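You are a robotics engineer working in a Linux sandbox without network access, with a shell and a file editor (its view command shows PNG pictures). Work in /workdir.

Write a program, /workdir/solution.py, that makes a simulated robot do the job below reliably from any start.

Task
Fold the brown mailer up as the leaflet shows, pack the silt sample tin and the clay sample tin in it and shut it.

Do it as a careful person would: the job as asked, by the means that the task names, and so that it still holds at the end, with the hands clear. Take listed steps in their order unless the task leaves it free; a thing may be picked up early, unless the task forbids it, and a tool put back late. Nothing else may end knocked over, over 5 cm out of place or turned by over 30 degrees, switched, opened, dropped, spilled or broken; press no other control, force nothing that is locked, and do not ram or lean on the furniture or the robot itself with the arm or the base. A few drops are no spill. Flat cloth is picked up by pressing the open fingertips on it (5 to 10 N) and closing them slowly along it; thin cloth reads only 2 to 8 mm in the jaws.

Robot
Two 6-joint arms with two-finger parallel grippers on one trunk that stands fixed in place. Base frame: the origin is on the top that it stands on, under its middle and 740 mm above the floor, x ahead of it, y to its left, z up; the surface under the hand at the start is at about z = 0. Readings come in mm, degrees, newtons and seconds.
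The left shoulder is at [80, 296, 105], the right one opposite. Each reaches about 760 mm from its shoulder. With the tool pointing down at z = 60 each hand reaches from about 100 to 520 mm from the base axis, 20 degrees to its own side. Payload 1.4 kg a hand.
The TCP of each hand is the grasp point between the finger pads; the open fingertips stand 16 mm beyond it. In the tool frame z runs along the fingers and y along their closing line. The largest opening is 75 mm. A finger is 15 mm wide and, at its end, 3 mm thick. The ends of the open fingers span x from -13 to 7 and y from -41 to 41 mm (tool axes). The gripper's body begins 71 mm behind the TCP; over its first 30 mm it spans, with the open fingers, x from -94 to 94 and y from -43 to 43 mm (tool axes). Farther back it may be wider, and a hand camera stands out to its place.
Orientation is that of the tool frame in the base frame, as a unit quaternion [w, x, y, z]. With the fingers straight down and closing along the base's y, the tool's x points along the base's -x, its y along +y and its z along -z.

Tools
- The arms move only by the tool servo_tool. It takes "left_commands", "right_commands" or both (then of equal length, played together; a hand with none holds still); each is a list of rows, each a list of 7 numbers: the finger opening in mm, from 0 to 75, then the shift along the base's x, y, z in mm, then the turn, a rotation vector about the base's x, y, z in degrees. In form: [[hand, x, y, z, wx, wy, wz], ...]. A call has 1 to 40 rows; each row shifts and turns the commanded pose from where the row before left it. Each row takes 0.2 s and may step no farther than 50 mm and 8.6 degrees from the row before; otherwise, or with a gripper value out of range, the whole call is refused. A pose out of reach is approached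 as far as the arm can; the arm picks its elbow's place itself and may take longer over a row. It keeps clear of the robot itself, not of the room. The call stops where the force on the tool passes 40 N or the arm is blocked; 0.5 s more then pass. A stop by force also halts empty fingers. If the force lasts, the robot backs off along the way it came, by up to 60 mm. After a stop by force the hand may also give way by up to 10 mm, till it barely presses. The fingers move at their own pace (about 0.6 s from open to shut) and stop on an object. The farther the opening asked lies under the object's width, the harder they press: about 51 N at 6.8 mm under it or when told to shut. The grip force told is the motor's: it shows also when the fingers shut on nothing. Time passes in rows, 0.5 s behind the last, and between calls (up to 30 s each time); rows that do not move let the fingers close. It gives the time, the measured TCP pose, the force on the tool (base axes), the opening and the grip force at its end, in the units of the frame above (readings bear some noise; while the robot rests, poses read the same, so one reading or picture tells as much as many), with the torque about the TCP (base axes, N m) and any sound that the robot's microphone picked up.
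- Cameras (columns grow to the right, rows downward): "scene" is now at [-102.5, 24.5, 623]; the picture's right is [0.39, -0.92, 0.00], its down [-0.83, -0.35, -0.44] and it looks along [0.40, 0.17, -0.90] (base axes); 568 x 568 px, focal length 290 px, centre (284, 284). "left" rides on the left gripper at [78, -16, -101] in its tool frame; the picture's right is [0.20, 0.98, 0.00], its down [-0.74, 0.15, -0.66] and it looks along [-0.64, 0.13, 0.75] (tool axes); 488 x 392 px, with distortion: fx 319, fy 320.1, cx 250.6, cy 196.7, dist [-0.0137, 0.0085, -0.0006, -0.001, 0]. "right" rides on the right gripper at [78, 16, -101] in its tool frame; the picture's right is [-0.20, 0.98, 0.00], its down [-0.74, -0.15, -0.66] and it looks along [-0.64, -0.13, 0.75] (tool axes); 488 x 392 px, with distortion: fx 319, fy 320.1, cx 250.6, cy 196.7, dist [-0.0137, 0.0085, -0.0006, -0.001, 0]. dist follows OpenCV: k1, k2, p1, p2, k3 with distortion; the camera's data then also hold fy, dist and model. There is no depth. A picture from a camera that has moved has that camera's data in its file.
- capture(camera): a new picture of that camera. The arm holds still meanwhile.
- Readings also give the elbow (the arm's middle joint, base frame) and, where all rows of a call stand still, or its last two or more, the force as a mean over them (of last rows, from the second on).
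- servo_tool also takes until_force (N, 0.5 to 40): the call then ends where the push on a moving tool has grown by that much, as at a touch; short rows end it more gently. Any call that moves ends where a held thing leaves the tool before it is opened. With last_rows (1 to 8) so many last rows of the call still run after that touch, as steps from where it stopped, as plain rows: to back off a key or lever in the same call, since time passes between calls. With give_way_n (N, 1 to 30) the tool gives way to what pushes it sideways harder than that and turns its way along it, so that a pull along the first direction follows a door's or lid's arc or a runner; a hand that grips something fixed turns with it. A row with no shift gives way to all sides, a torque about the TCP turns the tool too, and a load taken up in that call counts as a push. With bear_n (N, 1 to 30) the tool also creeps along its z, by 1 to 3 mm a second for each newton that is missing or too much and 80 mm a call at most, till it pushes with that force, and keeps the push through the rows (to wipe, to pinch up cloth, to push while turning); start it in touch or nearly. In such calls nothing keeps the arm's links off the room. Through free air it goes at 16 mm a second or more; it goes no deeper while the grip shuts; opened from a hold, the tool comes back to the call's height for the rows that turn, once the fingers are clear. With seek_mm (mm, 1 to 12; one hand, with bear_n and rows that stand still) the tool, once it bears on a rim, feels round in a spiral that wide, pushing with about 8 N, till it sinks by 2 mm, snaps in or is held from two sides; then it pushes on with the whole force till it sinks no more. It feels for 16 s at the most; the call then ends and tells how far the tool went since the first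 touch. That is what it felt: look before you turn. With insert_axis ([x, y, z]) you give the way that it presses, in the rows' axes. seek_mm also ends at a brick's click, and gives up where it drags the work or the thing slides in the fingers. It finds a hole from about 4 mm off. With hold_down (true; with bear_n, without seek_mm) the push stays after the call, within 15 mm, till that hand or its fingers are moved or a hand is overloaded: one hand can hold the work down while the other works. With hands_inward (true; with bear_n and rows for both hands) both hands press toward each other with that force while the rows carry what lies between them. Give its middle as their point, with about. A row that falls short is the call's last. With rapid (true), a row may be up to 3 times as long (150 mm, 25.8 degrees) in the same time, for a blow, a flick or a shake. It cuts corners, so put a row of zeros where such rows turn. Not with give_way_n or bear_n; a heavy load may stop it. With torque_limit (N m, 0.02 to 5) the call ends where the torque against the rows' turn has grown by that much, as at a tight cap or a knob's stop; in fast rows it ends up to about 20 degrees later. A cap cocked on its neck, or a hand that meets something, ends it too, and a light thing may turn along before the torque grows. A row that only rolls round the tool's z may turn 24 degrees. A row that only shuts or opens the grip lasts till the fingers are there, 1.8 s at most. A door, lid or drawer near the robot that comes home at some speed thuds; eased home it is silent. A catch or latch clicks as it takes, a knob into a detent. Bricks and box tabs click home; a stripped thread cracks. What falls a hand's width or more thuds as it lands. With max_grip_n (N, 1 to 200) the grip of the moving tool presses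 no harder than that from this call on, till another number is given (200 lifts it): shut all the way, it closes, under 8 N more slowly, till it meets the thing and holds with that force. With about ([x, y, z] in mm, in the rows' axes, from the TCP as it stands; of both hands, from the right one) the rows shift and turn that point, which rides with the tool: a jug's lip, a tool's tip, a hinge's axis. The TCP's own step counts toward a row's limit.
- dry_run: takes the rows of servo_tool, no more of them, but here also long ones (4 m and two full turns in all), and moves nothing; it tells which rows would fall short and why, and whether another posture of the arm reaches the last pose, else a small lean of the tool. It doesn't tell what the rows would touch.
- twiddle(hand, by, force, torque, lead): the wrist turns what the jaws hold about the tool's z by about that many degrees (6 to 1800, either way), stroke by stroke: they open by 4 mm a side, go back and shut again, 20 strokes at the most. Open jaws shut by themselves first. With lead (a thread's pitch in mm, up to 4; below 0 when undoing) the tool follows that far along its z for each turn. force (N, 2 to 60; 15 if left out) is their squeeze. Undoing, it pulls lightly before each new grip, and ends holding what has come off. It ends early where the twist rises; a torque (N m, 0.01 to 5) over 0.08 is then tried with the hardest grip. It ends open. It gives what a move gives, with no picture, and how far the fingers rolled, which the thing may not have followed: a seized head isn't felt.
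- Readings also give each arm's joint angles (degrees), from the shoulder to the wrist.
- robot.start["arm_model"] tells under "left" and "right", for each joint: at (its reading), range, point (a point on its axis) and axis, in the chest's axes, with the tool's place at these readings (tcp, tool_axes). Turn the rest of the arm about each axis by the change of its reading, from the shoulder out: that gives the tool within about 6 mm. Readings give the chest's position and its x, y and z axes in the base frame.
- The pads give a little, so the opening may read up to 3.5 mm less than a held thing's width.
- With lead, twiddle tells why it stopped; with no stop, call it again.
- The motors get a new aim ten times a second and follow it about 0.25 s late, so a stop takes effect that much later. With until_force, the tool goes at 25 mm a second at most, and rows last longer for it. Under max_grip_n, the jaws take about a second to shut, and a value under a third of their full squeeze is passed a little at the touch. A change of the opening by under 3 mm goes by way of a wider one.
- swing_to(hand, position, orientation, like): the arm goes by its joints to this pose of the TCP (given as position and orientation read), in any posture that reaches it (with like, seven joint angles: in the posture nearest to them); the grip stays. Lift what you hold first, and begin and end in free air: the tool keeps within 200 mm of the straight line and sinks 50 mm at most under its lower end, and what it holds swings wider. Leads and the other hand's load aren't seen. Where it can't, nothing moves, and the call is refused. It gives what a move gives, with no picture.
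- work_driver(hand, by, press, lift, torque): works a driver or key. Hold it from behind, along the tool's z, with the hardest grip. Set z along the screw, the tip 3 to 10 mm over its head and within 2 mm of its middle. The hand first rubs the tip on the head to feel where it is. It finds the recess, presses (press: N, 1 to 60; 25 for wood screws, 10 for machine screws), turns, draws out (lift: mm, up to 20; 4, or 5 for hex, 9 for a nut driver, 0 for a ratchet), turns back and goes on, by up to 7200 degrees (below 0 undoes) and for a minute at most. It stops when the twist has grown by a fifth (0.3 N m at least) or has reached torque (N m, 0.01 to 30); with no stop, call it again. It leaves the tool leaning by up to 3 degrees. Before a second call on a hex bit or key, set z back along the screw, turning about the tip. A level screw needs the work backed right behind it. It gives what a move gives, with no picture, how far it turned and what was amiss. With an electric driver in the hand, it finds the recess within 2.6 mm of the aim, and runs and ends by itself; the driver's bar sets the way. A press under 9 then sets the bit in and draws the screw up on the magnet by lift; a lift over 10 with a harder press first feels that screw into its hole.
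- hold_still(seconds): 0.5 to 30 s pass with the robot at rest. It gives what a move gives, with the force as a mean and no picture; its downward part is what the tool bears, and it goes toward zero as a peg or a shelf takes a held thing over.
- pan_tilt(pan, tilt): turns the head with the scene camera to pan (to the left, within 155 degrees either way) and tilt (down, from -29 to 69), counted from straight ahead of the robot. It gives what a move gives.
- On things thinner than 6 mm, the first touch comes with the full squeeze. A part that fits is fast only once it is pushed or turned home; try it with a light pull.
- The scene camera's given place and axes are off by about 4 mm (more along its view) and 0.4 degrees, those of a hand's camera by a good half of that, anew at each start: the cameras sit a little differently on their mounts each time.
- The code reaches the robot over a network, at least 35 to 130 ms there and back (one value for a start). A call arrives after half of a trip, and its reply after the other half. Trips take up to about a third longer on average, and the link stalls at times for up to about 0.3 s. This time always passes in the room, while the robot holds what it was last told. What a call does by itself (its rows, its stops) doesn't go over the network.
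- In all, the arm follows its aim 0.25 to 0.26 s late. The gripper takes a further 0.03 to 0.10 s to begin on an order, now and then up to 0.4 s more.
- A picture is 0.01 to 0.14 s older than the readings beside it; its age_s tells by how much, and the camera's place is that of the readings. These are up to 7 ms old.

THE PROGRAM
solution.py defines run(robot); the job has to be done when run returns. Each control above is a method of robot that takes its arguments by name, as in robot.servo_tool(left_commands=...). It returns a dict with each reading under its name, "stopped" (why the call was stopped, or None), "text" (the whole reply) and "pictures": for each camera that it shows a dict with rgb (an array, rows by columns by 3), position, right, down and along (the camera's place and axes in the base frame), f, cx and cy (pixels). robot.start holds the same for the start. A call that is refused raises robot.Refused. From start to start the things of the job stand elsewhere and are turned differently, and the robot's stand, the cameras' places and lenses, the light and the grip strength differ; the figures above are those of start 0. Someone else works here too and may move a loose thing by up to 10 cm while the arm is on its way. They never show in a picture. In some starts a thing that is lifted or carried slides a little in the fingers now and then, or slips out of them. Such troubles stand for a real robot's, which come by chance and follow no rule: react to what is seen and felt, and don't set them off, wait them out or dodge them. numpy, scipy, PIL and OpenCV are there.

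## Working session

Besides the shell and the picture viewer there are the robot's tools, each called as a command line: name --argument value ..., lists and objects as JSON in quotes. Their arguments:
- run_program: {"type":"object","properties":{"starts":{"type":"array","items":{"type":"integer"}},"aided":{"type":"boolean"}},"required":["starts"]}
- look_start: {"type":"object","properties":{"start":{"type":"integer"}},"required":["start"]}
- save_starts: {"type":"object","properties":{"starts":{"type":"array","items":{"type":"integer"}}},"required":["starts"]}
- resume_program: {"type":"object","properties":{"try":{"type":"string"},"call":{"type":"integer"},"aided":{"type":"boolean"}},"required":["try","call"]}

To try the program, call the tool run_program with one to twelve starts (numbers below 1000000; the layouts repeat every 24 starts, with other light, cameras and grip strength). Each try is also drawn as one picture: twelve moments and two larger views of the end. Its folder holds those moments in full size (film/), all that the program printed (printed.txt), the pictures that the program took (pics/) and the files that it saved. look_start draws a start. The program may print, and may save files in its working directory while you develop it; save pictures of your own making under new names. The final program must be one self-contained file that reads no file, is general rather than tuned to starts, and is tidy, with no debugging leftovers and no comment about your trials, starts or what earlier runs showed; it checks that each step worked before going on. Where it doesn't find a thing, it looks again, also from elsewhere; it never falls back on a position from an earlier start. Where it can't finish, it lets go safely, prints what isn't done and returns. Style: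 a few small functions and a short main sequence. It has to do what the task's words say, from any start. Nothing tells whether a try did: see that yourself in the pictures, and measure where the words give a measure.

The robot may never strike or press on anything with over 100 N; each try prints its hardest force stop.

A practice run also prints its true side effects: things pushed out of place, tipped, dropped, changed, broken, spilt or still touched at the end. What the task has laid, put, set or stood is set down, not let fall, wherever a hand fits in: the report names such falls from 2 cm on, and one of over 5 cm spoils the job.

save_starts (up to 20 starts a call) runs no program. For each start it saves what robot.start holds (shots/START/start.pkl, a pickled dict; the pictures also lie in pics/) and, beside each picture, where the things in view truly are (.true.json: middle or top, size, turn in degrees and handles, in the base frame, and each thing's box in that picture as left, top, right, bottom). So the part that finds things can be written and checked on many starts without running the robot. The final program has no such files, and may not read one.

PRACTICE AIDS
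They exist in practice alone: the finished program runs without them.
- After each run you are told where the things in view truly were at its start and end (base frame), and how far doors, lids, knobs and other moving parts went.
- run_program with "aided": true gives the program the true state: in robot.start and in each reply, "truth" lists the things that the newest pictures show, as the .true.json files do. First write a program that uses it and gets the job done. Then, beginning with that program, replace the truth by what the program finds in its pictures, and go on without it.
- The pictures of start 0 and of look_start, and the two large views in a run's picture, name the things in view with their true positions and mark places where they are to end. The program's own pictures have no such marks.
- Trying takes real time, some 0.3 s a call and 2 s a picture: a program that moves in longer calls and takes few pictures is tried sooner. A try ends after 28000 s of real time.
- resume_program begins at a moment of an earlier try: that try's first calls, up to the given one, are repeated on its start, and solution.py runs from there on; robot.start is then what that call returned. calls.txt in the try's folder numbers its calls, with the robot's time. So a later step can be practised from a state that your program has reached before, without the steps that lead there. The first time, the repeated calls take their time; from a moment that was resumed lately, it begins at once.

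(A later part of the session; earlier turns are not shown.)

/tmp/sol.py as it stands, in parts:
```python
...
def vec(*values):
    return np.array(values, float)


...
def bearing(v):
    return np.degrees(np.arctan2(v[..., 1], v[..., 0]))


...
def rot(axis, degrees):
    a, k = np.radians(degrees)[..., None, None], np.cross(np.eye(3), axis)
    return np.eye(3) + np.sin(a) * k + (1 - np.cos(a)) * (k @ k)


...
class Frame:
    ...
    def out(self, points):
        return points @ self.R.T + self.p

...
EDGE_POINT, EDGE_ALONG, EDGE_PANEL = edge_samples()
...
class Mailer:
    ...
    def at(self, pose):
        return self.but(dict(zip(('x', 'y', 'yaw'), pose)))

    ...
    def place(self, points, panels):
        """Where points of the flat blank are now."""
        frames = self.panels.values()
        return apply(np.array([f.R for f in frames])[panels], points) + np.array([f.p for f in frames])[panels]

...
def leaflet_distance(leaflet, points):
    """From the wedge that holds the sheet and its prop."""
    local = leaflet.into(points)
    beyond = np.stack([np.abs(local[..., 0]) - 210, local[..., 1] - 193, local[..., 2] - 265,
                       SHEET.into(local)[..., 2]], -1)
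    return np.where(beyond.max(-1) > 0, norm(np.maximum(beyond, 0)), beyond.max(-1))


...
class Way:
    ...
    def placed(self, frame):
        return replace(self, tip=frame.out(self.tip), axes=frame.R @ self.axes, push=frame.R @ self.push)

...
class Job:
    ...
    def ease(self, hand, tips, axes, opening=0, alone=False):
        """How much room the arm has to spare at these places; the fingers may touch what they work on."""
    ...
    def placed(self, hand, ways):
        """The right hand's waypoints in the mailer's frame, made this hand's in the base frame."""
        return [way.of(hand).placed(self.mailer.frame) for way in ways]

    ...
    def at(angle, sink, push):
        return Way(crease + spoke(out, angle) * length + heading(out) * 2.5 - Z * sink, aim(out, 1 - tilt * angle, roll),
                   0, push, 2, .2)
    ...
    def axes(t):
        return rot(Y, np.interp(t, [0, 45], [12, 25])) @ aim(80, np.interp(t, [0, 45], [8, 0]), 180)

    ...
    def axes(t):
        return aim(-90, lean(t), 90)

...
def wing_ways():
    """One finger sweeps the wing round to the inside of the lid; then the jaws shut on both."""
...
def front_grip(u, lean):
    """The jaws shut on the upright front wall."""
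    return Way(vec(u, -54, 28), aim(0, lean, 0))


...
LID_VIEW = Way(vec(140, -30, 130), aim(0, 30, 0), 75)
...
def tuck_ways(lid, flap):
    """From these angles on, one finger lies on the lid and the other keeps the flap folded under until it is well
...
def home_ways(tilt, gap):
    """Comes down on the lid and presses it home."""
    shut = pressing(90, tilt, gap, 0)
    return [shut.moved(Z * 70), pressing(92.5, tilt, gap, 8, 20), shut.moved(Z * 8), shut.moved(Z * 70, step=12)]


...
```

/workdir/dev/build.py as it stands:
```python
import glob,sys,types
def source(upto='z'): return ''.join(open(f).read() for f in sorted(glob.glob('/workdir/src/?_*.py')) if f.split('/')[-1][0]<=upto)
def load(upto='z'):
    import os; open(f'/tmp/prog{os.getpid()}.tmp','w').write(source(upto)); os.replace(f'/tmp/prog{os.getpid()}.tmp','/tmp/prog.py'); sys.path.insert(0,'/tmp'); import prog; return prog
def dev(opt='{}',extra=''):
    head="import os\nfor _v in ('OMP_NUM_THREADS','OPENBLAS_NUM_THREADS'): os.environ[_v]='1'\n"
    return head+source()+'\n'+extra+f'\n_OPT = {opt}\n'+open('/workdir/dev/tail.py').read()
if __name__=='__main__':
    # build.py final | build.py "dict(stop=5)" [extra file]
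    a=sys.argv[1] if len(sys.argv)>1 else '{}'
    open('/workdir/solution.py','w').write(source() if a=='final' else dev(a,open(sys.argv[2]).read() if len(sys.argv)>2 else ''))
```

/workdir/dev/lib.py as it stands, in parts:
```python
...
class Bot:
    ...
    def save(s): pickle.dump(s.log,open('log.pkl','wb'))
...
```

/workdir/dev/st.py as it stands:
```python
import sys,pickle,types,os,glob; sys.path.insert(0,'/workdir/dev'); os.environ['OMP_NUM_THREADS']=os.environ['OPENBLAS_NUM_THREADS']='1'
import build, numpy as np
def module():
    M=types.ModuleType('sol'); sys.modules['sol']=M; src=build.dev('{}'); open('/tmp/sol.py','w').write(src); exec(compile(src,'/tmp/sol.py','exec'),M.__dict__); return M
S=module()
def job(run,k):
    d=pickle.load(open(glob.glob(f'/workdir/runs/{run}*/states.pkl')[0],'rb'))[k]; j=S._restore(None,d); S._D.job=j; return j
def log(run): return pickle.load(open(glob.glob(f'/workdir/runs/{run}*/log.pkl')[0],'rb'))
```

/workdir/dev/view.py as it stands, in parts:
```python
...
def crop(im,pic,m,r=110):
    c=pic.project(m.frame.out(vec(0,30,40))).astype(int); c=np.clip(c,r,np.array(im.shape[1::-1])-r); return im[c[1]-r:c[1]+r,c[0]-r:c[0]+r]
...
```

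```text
truly, at the start (base frame, mm): brown mailer middle [149.0, 128.0, 2.0], turned 117.0 degrees; silt sample tin middle [187.0, -176.0, 12.0], turned -10.0 degrees; brown mailer inside top [146.0, 126.0, 3.0], turned 117.0 degrees; clay sample tin middle [101.0, 555.0, 12.0], turned 125.0 degrees; brown mailer front wall middle [221.0, 165.0, 2.0], turned to 0.0 degrees (shut 90.0, open 0.0); brown mailer right front ear middle [170.0, 261.0, 2.0], turned to -0.0 degrees (shut 90.0, open 0.0); brown mailer left front ear middle [270.0, 68.0, 2.0], turned to -0.0 degrees (shut 90.0, open 0.0); brown mailer right outer wall middle [96.0, 231.0, 2.0], turned to -0.0 degrees (shut 90.0, open 0.0); brown mailer left inner wall middle [231.0, -30.0, 2.0], turned to 0.0 degrees (shut 90.0, open 0.0); brown mailer right wall top middle [82.0, 258.0, 2.0], turned to 0.0 degrees (shut 90.0, open 0.0); brown mailer right inner wall middle [68.0, 285.0, 2.0], turned to 0.0 degrees (shut 90.0, open 0.0); brown mailer left outer wall middle [203.0, 25.0, 2.0], turned to -0.0 degrees (shut 90.0, open 0.0); brown mailer left wall top middle [217.0, -3.0, 2.0], turned to 0.0 degrees (shut 90.0, open 0.0); brown mailer back wall middle [77.0, 90.0, 2.0], turned to -0.0 degrees (shut 90.0, open 0.0); brown mailer right back ear middle [28.0, 187.0, 2.0], turned to 0.0 degrees (shut 90.0, open 0.0); brown mailer left back ear middle [128.0, -5.0, 2.0], turned to 0.0 degrees (shut 90.0, open 0.0)
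truly, at the end (base frame, mm): clay sample tin middle [210.0, -74.0, 15.0], turned -150.0 degrees; brown mailer right wall top middle [205.0, -130.0, 57.0], turned to 80.1 degrees (shut 90.0, open 0.0); brown mailer right inner wall middle [205.0, -127.0, 31.0], turned to 99.0 degrees (shut 90.0, open 0.0); brown mailer lid middle [212.0, -46.0, 55.0], turned to 90.1 degrees (shut 90.0, open 0.0); brown mailer left wall top middle [219.0, 39.0, 57.0], turned to 80.2 degrees (shut 90.0, open 0.0); brown mailer left inner wall middle [219.0, 36.0, 31.0], turned to 99.0 degrees (shut 90.0, open 0.0); brown mailer front wall middle [158.0, -41.0, 29.0], turned to 89.0 degrees (shut 90.0, open 0.0)
truly, parts that move: brown mailer front wall turns from 90 (shut) to 0 (open) degrees: 0 at the start, -0.2 to 158.9 on the way, 89 at the end; brown mailer right front ear turns from 90 (shut) to 0 (open) degrees: -0 at the start, -72 to 90.2 on the way, 89.5 at the end; brown mailer left front ear turns from 90 (shut) to 0 (open) degrees: -0 at the start, -72 to 159 on the way, 89.5 at the end; brown mailer right outer wall turns from 90 (shut) to 0 (open) degrees: -0 at the start, -0 to 90.5 on the way, 89.6 at the end; brown mailer left inner wall turns from 90 (shut) to 0 (open) degrees: 0 at the start, 0 to 108.9 on the way, 99 at the end; brown mailer right wall top turns from 90 (shut) to 0 (open) degrees: 0 at the start, 0 to 87.2 on the way, 80.1 at the end; brown mailer right inner wall turns from 90 (shut) to 0 (open) degrees: 0 at the start, 0 to 110.9 on the way, 99 at the end; brown mailer left outer wall turns from 90 (shut) to 0 (open) degrees: -0 at the start, -0.1 to 90.6 on the way, 89.6 at the end
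The mailer is folded, packed and shut.

start 146: the program ran to its end; ended at 1194 s after 642 calls; force stops 0; side effects: none; picture: runs/098_start146/film.png
truly, at the start (base frame, mm): brown mailer middle [149.0, -141.0, 2.0], turned -102.0 degrees; silt sample tin middle [100.0, 114.0, 12.0], turned 135.0 degrees; brown mailer inside top [153.0, -142.0, 3.0], turned -102.0 degrees; clay sample tin middle [172.0, -481.0, 12.0], turned -159.0 degrees; mailer leaflet middle [522.0, -202.0, 133.0], turned -81.0 degrees; brown mailer tuck flap middle [381.0, -192.0, 2.0], turned to -0.0 degrees (shut 90.0, open 0.0); brown mailer right lid wing middle [287.0, -270.0, 2.0], turned to 0.0 degrees (shut 90.0, open 0.0); brown mailer lid middle [307.0, -176.0, 2.0], turned to -0.0 degrees (shut 90.0, open 0.0); brown mailer right back ear middle [204.0, -264.0, 2.0], turned to 0.0 degrees (shut 90.0, open 0.0); brown mailer back wall middle [229.0, -158.0, 2.0], turned to -0.0 degrees (shut 90.0, open 0.0); brown mailer left lid wing middle [328.0, -81.0, 2.0], turned to 0.0 degrees (shut 90.0, open 0.0); brown mailer right outer wall middle [124.0, -254.0, 2.0], turned to -0.0 degrees (shut 90.0, open 0.0); brown mailer right wall top middle [117.0, -284.0, 2.0], turned to 0.0 degrees (shut 90.0, open 0.0); brown mailer left back ear middle [251.0, -52.0, 2.0], turned to 0.0 degrees (shut 90.0, open 0.0); brown mailer right inner wall middle [111.0, -314.0, 2.0], turned to 0.0 degrees (shut 90.0, open 0.0); brown mailer left inner wall middle [187.0, 32.0, 2.0], turned to 0.0 degrees (shut 90.0, open 0.0)
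truly, at the end (base frame, mm): silt sample tin middle [202.0, -73.0, 15.0], turned 110.0 degrees; brown mailer right wall top middle [201.0, -131.0, 57.0], turned to 81.6 degrees (shut 90.0, open 0.0); mailer leaflet middle [522.0, -202.0, 133.0], turned -81.0 degrees; brown mailer right inner wall middle [201.0, -127.0, 31.0], turned to 97.6 degrees (shut 90.0, open 0.0); brown mailer left wall top middle [216.0, 39.0, 57.0], turned to 80.3 degrees (shut 90.0, open 0.0); brown mailer lid middle [208.0, -46.0, 55.0], turned to 90.7 degrees (shut 90.0, open 0.0); brown mailer left outer wall middle [216.0, 42.0, 29.0], turned to 89.6 degrees (shut 90.0, open 0.0); brown mailer left inner wall middle [215.0, 35.0, 31.0], turned to 98.8 degrees (shut 90.0, open 0.0); brown mailer front wall middle [154.0, -41.0, 29.0], turned to 89.0 degrees (shut 90.0, open 0.0)
truly, parts that move: brown mailer tuck flap turns from 90 (shut) to 0 (open) degrees: -0 at the start, -0 to 132.9 on the way, 88.9 at the end; brown mailer right lid wing turns from 90 (shut) to 0 (open) degrees: 0 at the start, -32.8 to 162.9 on the way, 96.7 at the end; brown mailer lid turns from 90 (shut) to 0 (open) degrees: -0 at the start, -9.2 to 91.1 on the way, 90.7 at the end; brown mailer right back ear turns from 90 (shut) to 0 (open) degrees: 0 at the start, -64.2 to 160.9 on the way, 89.5 at the end; brown mailer back wall turns from 90 (shut) to 0 (open) degrees: -0 at the start, -0 to 157.9 on the way, 91.4 at the end; brown mailer left lid wing turns from 90 (shut) to 0 (open) degrees: 0 at the start, -0.3 to 167.2 on the way, 94.2 at the end; brown mailer right outer wall turns from 90 (shut) to 0 (open) degrees: -0 at the start, -0 to 90.6 on the way, 89.5 at the end; brown mailer right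 wall top turns from 90 (shut) to 0 (open) degrees: 0 at the start, 0 to 97.8 on the way, 81.6 at the end
The mailer is folded, packed and shut.

start 148: the program ran to its end; ended at 1368 s after 707 calls; force stops 0; side effects: none; picture: runs/098_start148/film.png
truly, at the start (base frame, mm): brown mailer middle [158.0, 119.0, 2.0], turned 103.0 degrees; silt sample tin middle [8.0, -101.0, 12.0], turned -104.0 degrees; brown mailer inside top [154.0, 119.0, 3.0], turned 103.0 degrees; clay sample tin middle [16.0, 486.0, 12.0], turned 4.0 degrees; brown mailer right front ear middle [212.0, 243.0, 2.0], turned to -0.0 degrees (shut 90.0, open 0.0); brown mailer front wall middle [237.0, 138.0, 2.0], turned to 0.0 degrees (shut 90.0, open 0.0); brown mailer right outer wall middle [132.0, 232.0, 2.0], turned to -0.0 degrees (shut 90.0, open 0.0); brown mailer right wall top middle [125.0, 262.0, 2.0], turned to 0.0 degrees (shut 90.0, open 0.0); brown mailer right inner wall middle [118.0, 292.0, 2.0], turned to 0.0 degrees (shut 90.0, open 0.0); brown mailer left front ear middle [261.0, 32.0, 2.0], turned to -0.0 degrees (shut 90.0, open 0.0); brown mailer left inner wall middle [198.0, -53.0, 2.0], turned to 0.0 degrees (shut 90.0, open 0.0); brown mailer left wall top middle [191.0, -24.0, 2.0], turned to 0.0 degrees (shut 90.0, open 0.0); brown mailer right back ear middle [56.0, 207.0, 2.0], turned to 0.0 degrees (shut 90.0, open 0.0); brown mailer left outer wall middle [184.0, 6.0, 2.0], turned to -0.0 degrees (shut 90.0, open 0.0); brown mailer back wall middle [79.0, 101.0, 2.0], turned to -0.0 degrees (shut 90.0, open 0.0); brown mailer left back ear middle [105.0, -4.0, 2.0], turned to 0.0 degrees (shut 90.0, open 0.0)
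truly, at the end (base frame, mm): clay sample tin middle [204.0, -77.0, 15.0], turned 90.0 degrees; brown mailer right wall top middle [202.0, -131.0, 57.0], turned to 80.0 degrees (shut 90.0, open 0.0); brown mailer right outer wall middle [202.0, -135.0, 29.0], turned to 89.6 degrees (shut 90.0, open 0.0); brown mailer right inner wall middle [202.0, -128.0, 31.0], turned to 99.1 degrees (shut 90.0, open 0.0); brown mailer lid middle [208.0, -47.0, 55.0], turned to 89.9 degrees (shut 90.0, open 0.0); brown mailer back wall middle [261.0, -51.0, 29.0], turned to 91.4 degrees (shut 90.0, open 0.0); brown mailer left wall top middle [215.0, 38.0, 57.0], turned to 82.8 degrees (shut 90.0, open 0.0); brown mailer left outer wall middle [215.0, 42.0, 29.0], turned to 89.5 degrees (shut 90.0, open 0.0); brown mailer left inner wall middle [214.0, 35.0, 30.0], turned to 96.4 degrees (shut 90.0, open 0.0); brown mailer tuck flap middle [157.0, -43.0, 30.0], turned to 89.7 degrees (shut 90.0, open 0.0); brown mailer front wall middle [154.0, -42.0, 29.0], turned to 89.0 degrees (shut 90.0, open 0.0)
truly, parts that move: brown mailer right front ear turns from 90 (shut) to 0 (open) degrees: -0 at the start, -60.1 to 162.1 on the way, 89.5 at the end; brown mailer front wall turns from 90 (shut) to 0 (open) degrees: 0 at the start, -0.2 to 155.2 on the way, 89 at the end; brown mailer right outer wall turns from 90 (shut) to 0 (open) degrees: -0 at the start, -0 to 90.6 on the way, 89.6 at the end; brown mailer right wall top turns from 90 (shut) to 0 (open) degrees: 0 at the start, 0 to 80 on the way, 80 at the end; brown mailer right inner wall turns from 90 (shut) to 0 (open) degrees: 0 at the start, 0 to 108.8 on the way, 99.1 at the end; brown mailer left front ear turns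 from 90 (shut) to 0 (open) degrees: -0 at the start, -60.1 to 158.9 on the way, 89.5 at the end; brown mailer left inner wall turns from 90 (shut) to 0 (open) degrees: 0 at the start, 0 to 109.3 on the way, 96.4 at the end; brown mailer left wall top turns from 90 (shut) to 0 (open) degrees: 0 at the start, -0.8 to 83 on the way, 82.8 at the end
The mailer is folded, packed and shut.

start 150: the program ran to its end; ended at 1214 s after 619 calls; force stops 0; side effects: none; picture: runs/098_start150/film.png
truly, at the start (base frame, mm): brown mailer middle [131.0, 134.0, 2.0], turned -110.0 degrees; silt sample tin middle [282.0, 462.0, 12.0], turned 90.0 degrees; brown mailer inside top [135.0, 132.0, 3.0], turned -110.0 degrees; clay sample tin middle [148.0, -184.0, 12.0], turned -1.0 degrees; brown mailer left inner wall middle [192.0, 300.0, 2.0], turned to 0.0 degrees (shut 90.0, open 0.0); brown mailer left wall top middle [181.0, 272.0, 2.0], turned to 0.0 degrees (shut 90.0, open 0.0); brown mailer left front ear middle [93.0, 263.0, 2.0], turned to -0.0 degrees (shut 90.0, open 0.0); brown mailer left outer wall middle [171.0, 243.0, 2.0], turned to -0.0 degrees (shut 90.0, open 0.0); brown mailer right lid wing middle [250.0, -13.0, 2.0], turned to 0.0 degrees (shut 90.0, open 0.0); brown mailer left back ear middle [243.0, 208.0, 2.0], turned to 0.0 degrees (shut 90.0, open 0.0); brown mailer tuck flap middle [354.0, 52.0, 2.0], turned to -0.0 degrees (shut 90.0, open 0.0); brown mailer right back ear middle [169.0, 4.0, 2.0], turned to 0.0 degrees (shut 90.0, open 0.0); brown mailer front wall middle [55.0, 162.0, 2.0], turned to 0.0 degrees (shut 90.0, open 0.0); brown mailer lid middle [282.0, 78.0, 2.0], turned to -0.0 degrees (shut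 90.0, open 0.0); brown mailer left lid wing middle [317.0, 169.0, 2.0], turned to 0.0 degrees (shut 90.0, open 0.0); brown mailer right inner wall middle [70.0, -33.0, 2.0], turned to 0.0 degrees (shut 90.0, open 0.0)
truly, at the end (base frame, mm): silt sample tin middle [206.0, -73.0, 15.0], turned 78.0 degrees; brown mailer right wall top middle [206.0, -130.0, 57.0], turned to 81.9 degrees (shut 90.0, open 0.0); mailer leaflet middle [498.0, 212.0, 133.0], turned -92.0 degrees; brown mailer right outer wall middle [206.0, -133.0, 29.0], turned to 89.5 degrees (shut 90.0, open 0.0); brown mailer right inner wall middle [206.0, -126.0, 30.0], turned to 97.3 degrees (shut 90.0, open 0.0); brown mailer lid middle [210.0, -45.0, 54.0], turned to 91.1 degrees (shut 90.0, open 0.0); brown mailer left wall top middle [213.0, 41.0, 57.0], turned to 82.6 degrees (shut 90.0, open 0.0); brown mailer back wall middle [263.0, -47.0, 29.0], turned to 91.4 degrees (shut 90.0, open 0.0); brown mailer left outer wall middle [213.0, 44.0, 29.0], turned to 89.5 degrees (shut 90.0, open 0.0); brown mailer left inner wall middle [213.0, 37.0, 30.0], turned to 96.6 degrees (shut 90.0, open 0.0); brown mailer front wall middle [155.0, -42.0, 29.0], turned to 89.0 degrees (shut 90.0, open 0.0)
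truly, parts that move: brown mailer left inner wall turns from 90 (shut) to 0 (open) degrees: 0 at the start, 0 to 108.5 on the way, 96.6 at the end; brown mailer left wall top turns from 90 (shut) to 0 (open) degrees: 0 at the start, -0.8 to 82.8 on the way, 82.6 at the end; brown mailer left front ear turns from 90 (shut) to 0 (open) degrees: -0 at the start, -66.6 to 159.5 on the way, 89.5 at the end; brown mailer left outer wall turns from 90 (shut) to 0 (open) degrees: -0 at the start, -0.1 to 90.5 on the way, 89.5 at the end; brown mailer right lid wing turns from 90 (shut) to 0 (open) degrees: 0 at the start, -34.2 to 163.1 on the way, 94.9 at the end; brown mailer left back ear turns from 90 (shut) to 0 (open) degrees: 0 at the start, -38.6 to 154.1 on the way, 89.5 at the end; brown mailer tuck flap turns from 90 (shut) to 0 (open) degrees: -0 at the start, -1 to 124.2 on the way, 88.4 at the end; brown mailer right back ear turns from 90 (shut) to 0 (open) degrees: 0 at the start, -38.6 to 150.9 on the way, 89.4 at the end
The mailer is folded, packed and shut.

start 151: the program ran to its end; ended at 1193 s after 635 calls; force stops 0; side effects: none; picture: runs/098_start151/film.png
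truly, at the start (base frame, mm): brown mailer middle [148.0, 104.0, 2.0], turned -87.0 degrees; silt sample tin middle [97.0, 475.0, 12.0], turned 119.0 degrees; brown mailer inside top [152.0, 104.0, 3.0], turned -87.0 degrees; clay sample tin middle [288.0, -111.0, 12.0], turned -25.0 degrees; brown mailer left lid wing middle [305.0, 209.0, 2.0], turned to 0.0 degrees (shut 90.0, open 0.0); brown mailer tuck flap middle [385.0, 117.0, 2.0], turned to -0.0 degrees (shut 90.0, open 0.0); brown mailer left back ear middle [222.0, 217.0, 2.0], turned to 0.0 degrees (shut 90.0, open 0.0); mailer leaflet middle [511.0, 92.0, 133.0], turned -92.0 degrees; brown mailer lid middle [309.0, 113.0, 2.0], turned to -0.0 degrees (shut 90.0, open 0.0); brown mailer back wall middle [230.0, 108.0, 2.0], turned to -0.0 degrees (shut 90.0, open 0.0); brown mailer left inner wall middle [139.0, 281.0, 2.0], turned to 0.0 degrees (shut 90.0, open 0.0); brown mailer left wall top middle [140.0, 251.0, 2.0], turned to 0.0 degrees (shut 90.0, open 0.0); brown mailer left outer wall middle [142.0, 220.0, 2.0], turned to -0.0 degrees (shut 90.0, open 0.0); brown mailer right lid wing middle [315.0, 16.0, 2.0], turned to 0.0 degrees (shut 90.0, open 0.0); brown mailer right inner wall middle [157.0, -73.0, 2.0], turned to 0.0 degrees (shut 90.0, open 0.0); brown mailer right back ear middle [234.0, 0.0, 2.0], turned to 0.0 degrees (shut 90.0, open 0.0)
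truly, at the end (base frame, mm): brown mailer middle [217.0, 43.0, 2.0], turned -86.0 degrees; silt sample tin middle [216.0, 11.0, 15.0], turned -96.0 degrees; brown mailer inside top [221.0, 43.0, 3.0], turned -86.0 degrees; clay sample tin middle [215.0, 69.0, 15.0], turned 158.0 degrees; brown mailer left lid wing middle [265.0, 143.0, 110.0], turned to 0.2 degrees (shut 90.0, open 0.0); brown mailer tuck flap middle [251.0, 45.0, 171.0], turned to 65.6 degrees (shut 90.0, open 0.0); brown mailer left wall top middle [211.0, 128.0, 57.0], turned to 81.3 degrees (shut 90.0, open 0.0); brown mailer lid middle [272.0, 47.0, 109.0], turned to -0.3 degrees (shut 90.0, open 0.0); brown mailer left outer wall middle [211.0, 131.0, 29.0], turned to 89.5 degrees (shut 90.0, open 0.0); brown mailer left inner wall middle [211.0, 124.0, 31.0], turned to 97.9 degrees (shut 90.0, open 0.0); brown mailer right lid wing middle [258.0, -29.0, 110.0], turned to 96.4 degrees (shut 90.0, open 0.0); brown mailer right wall top middle [223.0, -42.0, 57.0], turned to 81.3 degrees (shut 90.0, open 0.0); brown mailer back wall middle [271.0, 47.0, 29.0], turned to 89.7 degrees (shut 90.0, open 0.0); mailer leaflet middle [511.0, 92.0, 133.0], turned -92.0 degrees; brown mailer right inner wall middle [223.0, -38.0, 31.0], turned to 97.9 degrees (shut 90.0, open 0.0); brown mailer front wall middle [164.0, 39.0, 29.0], turned to 90.3 degrees (shut 90.0, open 0.0)
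truly, parts that move: brown mailer left lid wing turns from 90 (shut) to 0 (open) degrees: 0 at the start, 0 to 0.3 on the way, 0.2 at the end; brown mailer tuck flap turns from 90 (shut) to 0 (open) degrees: -0 at the start, -0 to 112.4 on the way, 65.6 at the end; brown mailer left back ear turns from 90 (shut) to 0 (open) degrees: 0 at the start, -48.9 to 160.2 on the way, 89.7 at the end; brown mailer lid turns from 90 (shut) to 0 (open) degrees: -0 at the start, -2.4 to 12.3 on the way, -0.3 at the end; brown mailer back wall turns from 90 (shut) to 0 (open) degrees: -0 at the start, -0 to 153.4 on the way, 89.7 at the end; brown mailer left inner wall turns from 90 (shut) to 0 (open) degrees: 0 at the start, 0 to 111.1 on the way, 97.9 at the end; brown mailer left wall top turns from 90 (shut) to 0 (open) degrees: 0 at the start, -0.9 to 84.5 on the way, 81.3 at the end; brown mailer left outer wall turns from 90 (shut) to 0 (open) degrees: -0 at the start, -0.1 to 90.6 on the way, 89.5 at the end
Stopped because a panel is not felt in the fingers. Not done: folding the flap and right wing, folding the left wing, shutting the lid, putting the leaflet back

start 152: the program ran to its end; ended at 1467 s after 797 calls; force stops 0; side effects: none; picture: runs/098_start152/film.png
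truly, at the start (base frame, mm): brown mailer middle [150.0, 152.0, 2.0], turned 84.0 degrees; silt sample tin middle [86.0, -136.0, 12.0], turned 38.0 degrees; brown mailer inside top [147.0, 152.0, 3.0], turned 84.0 degrees; clay sample tin middle [164.0, 529.0, 12.0], turned 160.0 degrees; brown mailer right front ear middle [242.0, 251.0, 2.0], turned to -0.0 degrees (shut 90.0, open 0.0); brown mailer front wall middle [231.0, 143.0, 2.0], turned to 0.0 degrees (shut 90.0, open 0.0); brown mailer right inner wall middle [170.0, 328.0, 2.0], turned to 0.0 degrees (shut 90.0, open 0.0); brown mailer right wall top middle [167.0, 298.0, 2.0], turned to 0.0 degrees (shut 90.0, open 0.0); brown mailer right outer wall middle [163.0, 267.0, 2.0], turned to -0.0 degrees (shut 90.0, open 0.0); brown mailer right back ear middle [83.0, 269.0, 2.0], turned to 0.0 degrees (shut 90.0, open 0.0); brown mailer left front ear middle [218.0, 35.0, 2.0], turned to -0.0 degrees (shut 90.0, open 0.0); brown mailer back wall middle [69.0, 161.0, 2.0], turned to -0.0 degrees (shut 90.0, open 0.0); brown mailer left outer wall middle [138.0, 37.0, 2.0], turned to -0.0 degrees (shut 90.0, open 0.0); brown mailer left inner wall middle [131.0, -24.0, 2.0], turned to 0.0 degrees (shut 90.0, open 0.0); brown mailer left wall top middle [134.0, 6.0, 2.0], turned to 0.0 degrees (shut 90.0, open 0.0); brown mailer right lid wing middle [0.0, 266.0, 2.0], turned to 0.0 degrees (shut 90.0, open 0.0)
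truly, at the end (base frame, mm): clay sample tin middle [207.0, -74.0, 15.0], turned 116.0 degrees; brown mailer right wall top middle [203.0, -130.0, 57.0], turned to 83.7 degrees (shut 90.0, open 0.0); brown mailer right inner wall middle [203.0, -127.0, 30.0], turned to 95.5 degrees (shut 90.0, open 0.0); brown mailer lid middle [208.0, -45.0, 55.0], turned to 90.3 degrees (shut 90.0, open 0.0); brown mailer left wall top middle [213.0, 40.0, 57.0], turned to 81.3 degrees (shut 90.0, open 0.0); brown mailer left outer wall middle [213.0, 43.0, 29.0], turned to 89.6 degrees (shut 90.0, open 0.0); brown mailer left inner wall middle [213.0, 36.0, 31.0], turned to 97.9 degrees (shut 90.0, open 0.0); brown mailer front wall middle [154.0, -42.0, 29.0], turned to 89.0 degrees (shut 90.0, open 0.0)
truly, parts that move: brown mailer right front ear turns from 90 (shut) to 0 (open) degrees: -0 at the start, -72.2 to 162.7 on the way, 89.5 at the end; brown mailer front wall turns from 90 (shut) to 0 (open) degrees: 0 at the start, -0.2 to 159 on the way, 89 at the end; brown mailer right inner wall turns from 90 (shut) to 0 (open) degrees: 0 at the start, 0 to 105.5 on the way, 95.5 at the end; brown mailer right wall top turns from 90 (shut) to 0 (open) degrees: 0 at the start, 0 to 98.6 on the way, 83.7 at the end; brown mailer right outer wall turns from 90 (shut) to 0 (open) degrees: -0 at the start, -0.1 to 90.6 on the way, 89.5 at the end; brown mailer right back ear turns from 90 (shut) to 0 (open) degrees: 0 at the start, -27.8 to 156.2 on the way, 89.6 at the end; brown mailer left front ear turns from 90 (shut) to 0 (open) degrees: -0 at the start, -72.2 to 157.6 on the way, 89.5 at the end; brown mailer back wall turns from 90 (shut) to 0 (open) degrees: -0 at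 the start, -0 to 148 on the way, 91.4 at the end
The mailer is folded, packed and shut.
```

```bash
cd /workdir/runs; cp ../solution.py /tmp/solution_098.py; ls 098_start163 098_start163/pics | head -20; tail -32 098_start163/calls.txt | cut -c1-200; echo; tail -30 098_start166/calls.txt | cut -c1-160; ls 098_start166/pics | tail -12; ls 098_start151/pics | tail -42 | grep png | tr '\n' ' '
```

```text
098_start163:
calls.txt
film
film.png
pics
printed.txt
solution.py

098_start163/pics:
000_left.json
000_left.png
000_right.json
000_right.png
000_scene.json
000_scene.png
009_scene.json
009_scene.png
011_scene.json
011_scene.png
013_scene.json
81 107.0 s servo_tool
82 108.0 s servo_tool
83 108.9 s servo_tool
84 110.1 s servo_tool
85 110.2 s dry_run
86 112.7 s servo_tool
87 117.2 s capture
88 117.3 s capture
89 129.2 s dry_run
90 136.8 s servo_tool
91 136.8 s capture
92 137.0 s dry_run
93 138.1 s servo_tool
94 140.0 s servo_tool
95 142.4 s servo_tool
96 148.8 s dry_run
97 155.6 s servo_tool
98 156.3 s servo_tool
99 157.8 s servo_tool
100 160.8 s servo_tool
101 160.9 s dry_run
102 163.8 s servo_tool
103 163.9 s capture
104 164.4 s capture
105 164.6 s capture
106 165.1 s capture
107 165.3 s capture
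108 165.8 s capture
109 166.0 s capture
110 166.5 s capture
111 166.7 s capture
112 167.3 s capture

688 1305.7 s capture
689 1305.9 s capture
690 1306.3 s dry_run
691 1308.8 s servo_tool
692 1309.6 s swing_to
693 1309.7 s dry_run
694 1311.6 s servo_tool
695 1311.7 s capture
696 1317.4 s servo_tool
697 1317.5 s dry_run
698 1320.4 s servo_tool
699 1320.5 s capture
700 1320.7 s dry_run
701 1321.5 s servo_tool
702 1321.5 s capture
703 1324.8 s servo_tool
704 1345.3 s hold_still
705 1347.7 s servo_tool
706 1348.5 s swing_to
707 1348.5 s dry_run
708 1351.1 s servo_tool
709 1351.1 s capture
710 1351.9 s dry_run
711 1354.7 s servo_tool
712 1358.2 s servo_tool
713 1364.0 s servo_tool
714 1367.2 s servo_tool
715 1367.3 s dry_run
716 1369.5 s servo_tool
717 1369.5 s capture
719_right.json
719_right.png
725_scene.json
725_scene.png
729_scene.json
729_scene.png
732_scene.json
732_scene.png
739_scene.json
739_scene.png
747_scene.json
747_scene.png
580_scene.png 587_scene.png 590_scene.png 599_scene.png 600_scene.png 603_scene.png 606_scene.png 609_scene.png 617_scene.png 620_scene.png 623_scene.png 626_scene.png 634_scene.png 637_scene.png 640_scene.png 643_scene.png 651_scene.png 654_scene.png 657_scene.png 660_scene.png 668_scene.png 
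```

View /workdir/runs/098_start166/film.png

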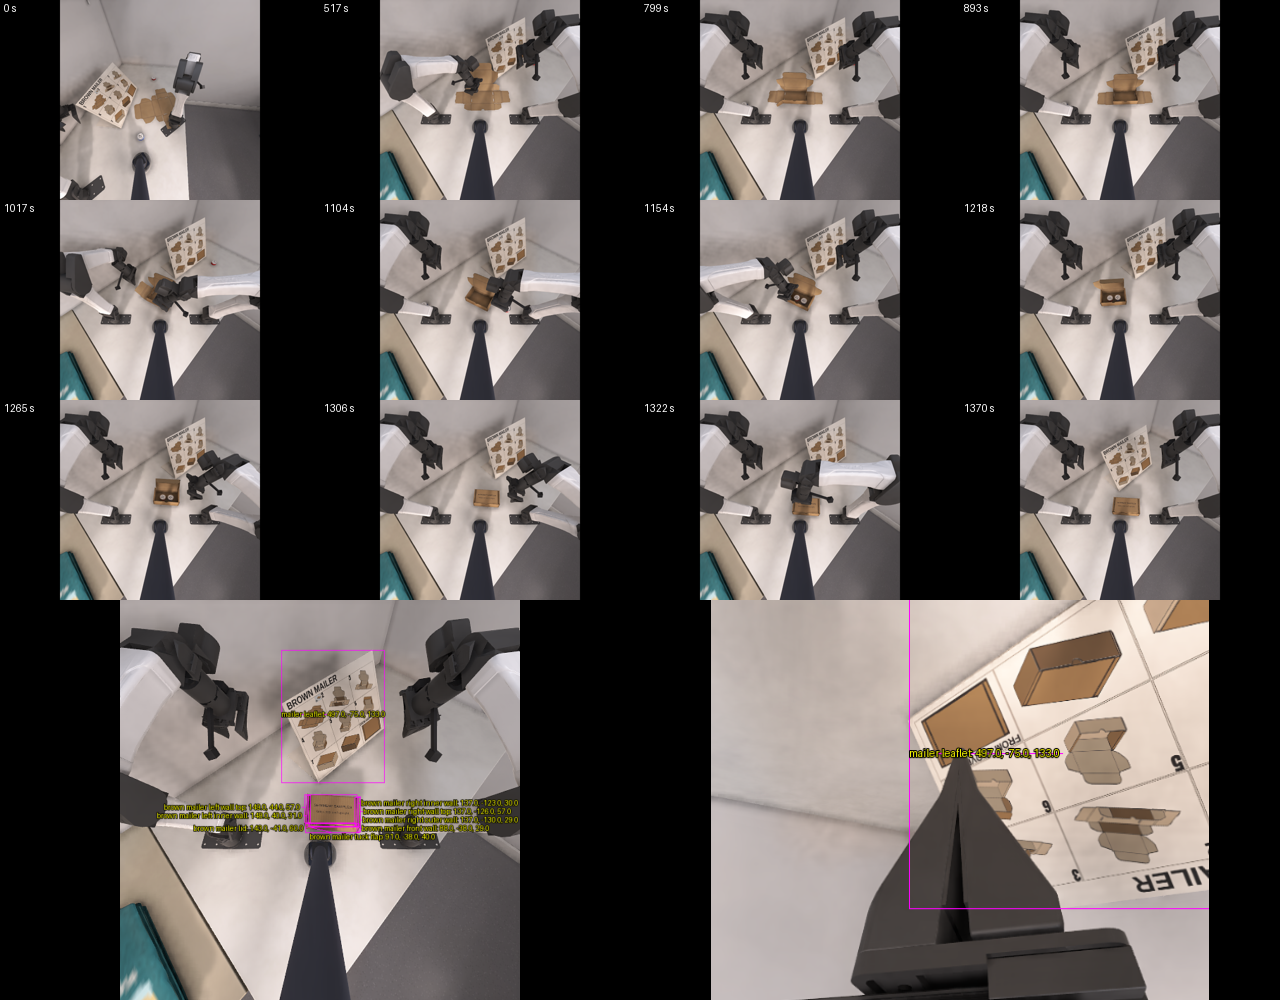

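```bash
cd /workdir/runs/098_start166; ls pics/*.png | tail -12 | tr '\n' ' '; ls film; sed -n 672,690p calls.txt | tr '\n' ';'; python3 - <<'E'
from PIL import Image
import glob
fs=sorted(glob.glob('pics/*.png'))[-8:]
ims=[]
for f in fs:
    im=Image.open(f).convert('RGB')
    im=im.crop((240,220,380,340)).resize((488,392),Image.BICUBIC) if 'scene' in f else im
    ims.append(im)
W=Image.new('RGB',(488*4,392*2))
for i,im in enumerate(ims): W.paste(im,(i%4*488,i//4*392))
W.save('/tmp/m.png'); print(fs)
E
```

```text
pics/701_scene.png pics/704_scene.png pics/705_right.png pics/708_scene.png pics/715_scene.png pics/718_scene.png pics/719_right.png pics/725_scene.png pics/729_scene.png pics/732_scene.png pics/739_scene.png pics/747_scene.png 00_0s.png
01_517s.png
02_799s.png
03_893s.png
04_1017s.png
05_1104s.png
06_1154s.png
07_1218s.png
08_1265s.png
09_1306s.png
10_1322s.png
11_1370s.png
672 1262.0 s dry_run;673 1264.5 s servo_tool;674 1264.6 s capture;675 1264.8 s capture;676 1265.2 s dry_run;677 1267.3 s servo_tool;678 1267.3 s capture;679 1271.7 s servo_tool;680 1279.9 s servo_tool;681 1300.4 s hold_still;682 1302.8 s servo_tool;683 1302.9 s dry_run;684 1304.6 s servo_tool;685 1304.7 s capture;686 1304.9 s dry_run;687 1305.6 s servo_tool;688 1305.7 s capture;689 1305.9 s capture;690 1306.3 s dry_run;['pics/715_scene.png', 'pics/718_scene.png', 'pics/719_right.png', 'pics/725_scene.png', 'pics/729_scene.png', 'pics/732_scene.png', 'pics/739_scene.png', 'pics/747_scene.png']
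```

View /tmp/m.png

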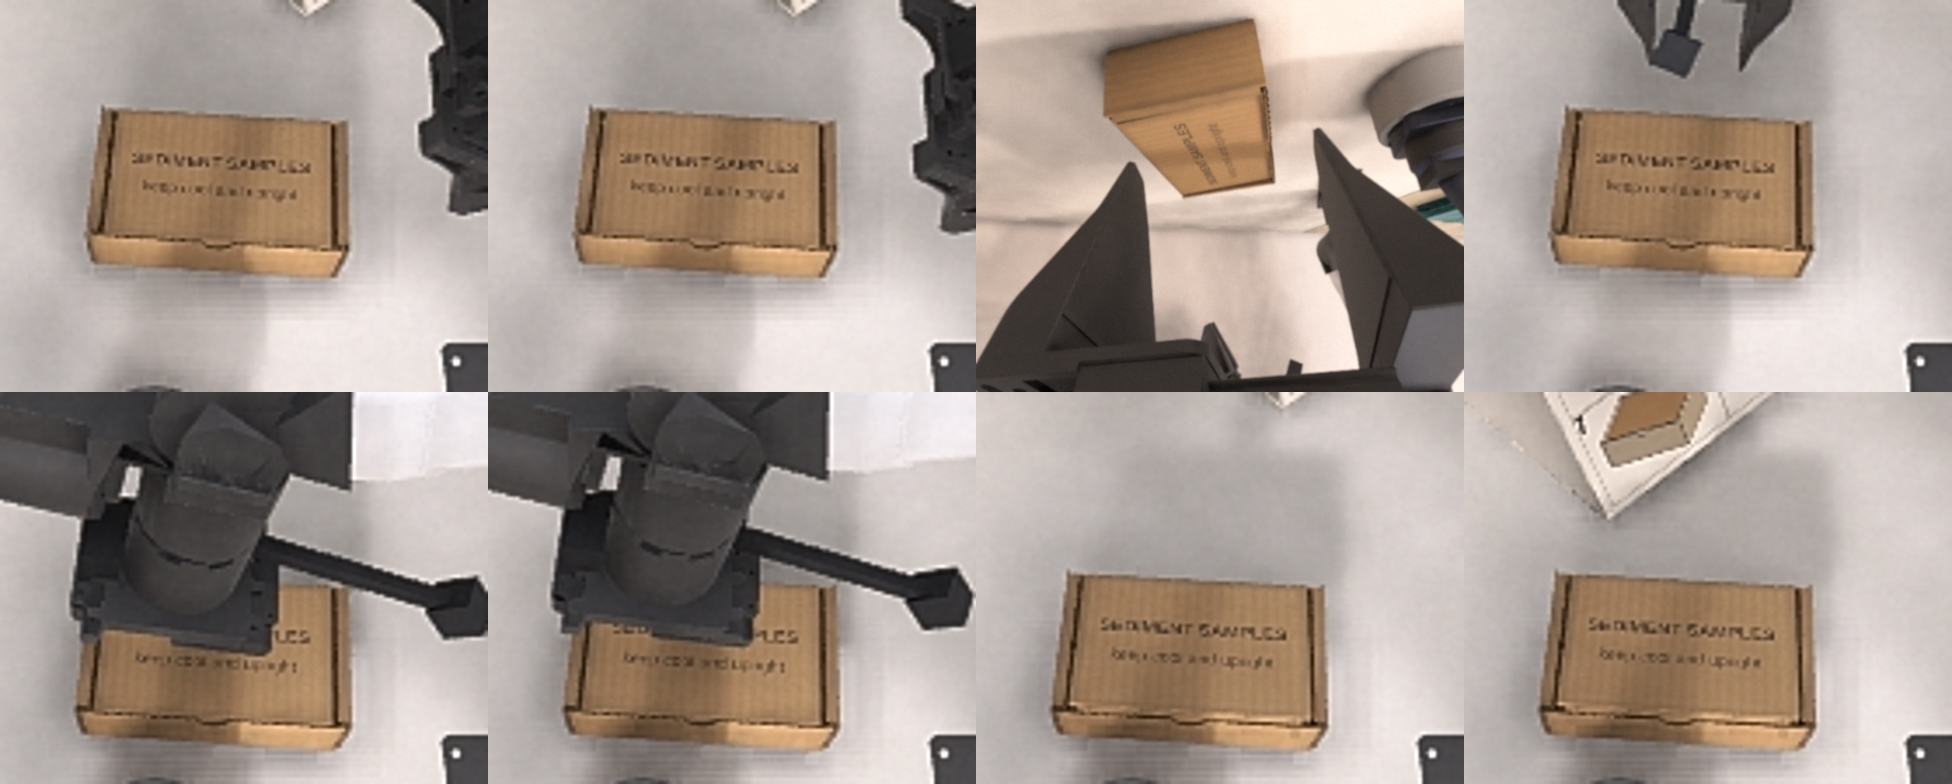

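```bash
cd /workdir/dev; cat > e2.py <<'E'
import st; S=st.S
from sol import *
j=st.job('095_start142',17)
print(j.mailer.pose, j.leaflet_home.p, bearing(j.leaflet_home.R[:,0]))
for name,c,yaw in (('5',(543,-94),-51),('21',(496,-51),None),('22',(487,-66),-45)):
    import json
    t=[t for t in json.load(open(f'/workdir/shots/{name}/pics/000_scene.true.json'))['things'] if t['name']=='mailer leaflet'][0]
    R=rot(Z,t['yaw']); home=Frame(vec(*t['centre'][:2],0)-R@vec(0,96,0),R)
    print(name,t['yaw'],home.out(np.array([(-210,0,0),(210,0,0.)])))
    for pose in ((210,-45,-94),(200,-45,-94),(190,-45,-94),(200,-20,-94),(200,-70,-94),(200,-90,-94)):
        m=j.mailer.at(pose); print('   ',pose,round(leaflet_distance(home,m.place(EDGE_POINT,EDGE_PANEL)).min()))
j=st.job('095_start142',16); j.leaflet=None
for pose in ((215,-45,-94),(205,-45,-94),(195,-45,-94),(185,-45,-94),(195,-70,-94)):
    j.mailer=j.mailer.at(pose)
    W=j.placed('right',tuck_ways(2,66)+home_ways(15,60)[1:]+[LID_VIEW])
    e=[j.ease('right',w.tip[None],w.axes[None],w.gap)[0] for w in W]
    W=j.placed('left',wing_ways()); e2=[j.ease('left',w.tip[None],w.axes[None],w.gap,alone=True)[0] for w in W]
    W=j.placed('right',[front_grip(40,30)]); e3=[j.ease('right',w.tip[None],w.axes[None],w.gap,alone=True)[0] for w in W]
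    print(pose,np.round(e),round(min(e2)),np.round(e3))
E
python3 e2.py; cd /workdir/runs/098_start151; python3 - <<'E'
from PIL import Image
import glob
fs=[f'pics/{n}_scene.png' for n in (587,590,599,600,606,617)]
ims=[Image.open(f).convert('RGB').crop((190,130,370,310)).resize((540,540),Image.BICUBIC) for f in fs]
W=Image.new('RGB',(540*3,540*2))
for i,im in enumerate(ims): W.paste(im,(i%3*540,i//3*540))
W.save('/tmp/m.png')
E
```

```text
[202.5 -44.4 -93.3] [ 415. -123.    0.] -46.00000000000001
5 -51.0 [[ 336.2    8.8    0. ]
 [ 600.6 -317.6    0. ]]
    (210, -45, -94) 63
    (200, -45, -94) 72
    (190, -45, -94) 82
    (200, -20, -94) 74
    (200, -70, -94) 71
    (200, -90, -94) 71
21 -34.0 [[ 268.2  -13.2    0. ]
 [ 616.4 -248.     0. ]]
    (210, -45, -94) 2
    (200, -45, -94) 10
    (190, -45, -94) 20
    (200, -20, -94) 12
    (200, -70, -94) 9
    (200, -90, -94) 8
22 -45.0 [[ 270.6   14.6    0. ]
 [ 567.6 -282.4    0. ]]
    (210, -45, -94) 2
    (200, -45, -94) 11
    (190, -45, -94) 20
    (200, -20, -94) 12
    (200, -70, -94) 10
    (200, -90, -94) 20
(215, -45, -94) [68. 50. 31. 17.  7.  4.  5. 26. 48. 47. 36. 28. 35. 38. 37. 41. 39.] 13 [24.]
(205, -45, -94) [70. 50. 31. 17.  7.  4.  5. 26. 39. 45. 36. 28. 35. 38. 37. 41. 38.] 14 [16.]
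(195, -45, -94) [71. 50. 31. 17.  7.  4.  5. 26. 29. 35. 36. 28. 35. 38. 37. 41. 37.] 14 [8.]
(185, -45, -94) [71. 50. 31. 17.  7.  4.  5. 26. 20. 25. 36. 28. 35. 35. 37. 41. 32.] 15 [1.]
(195, -70, -94) [62. 50. 31. 17.  7.  4.  5. 26. 21. 27. 36. 28. 35. 38. 37. 41. 17.] 21 [-8.]
```

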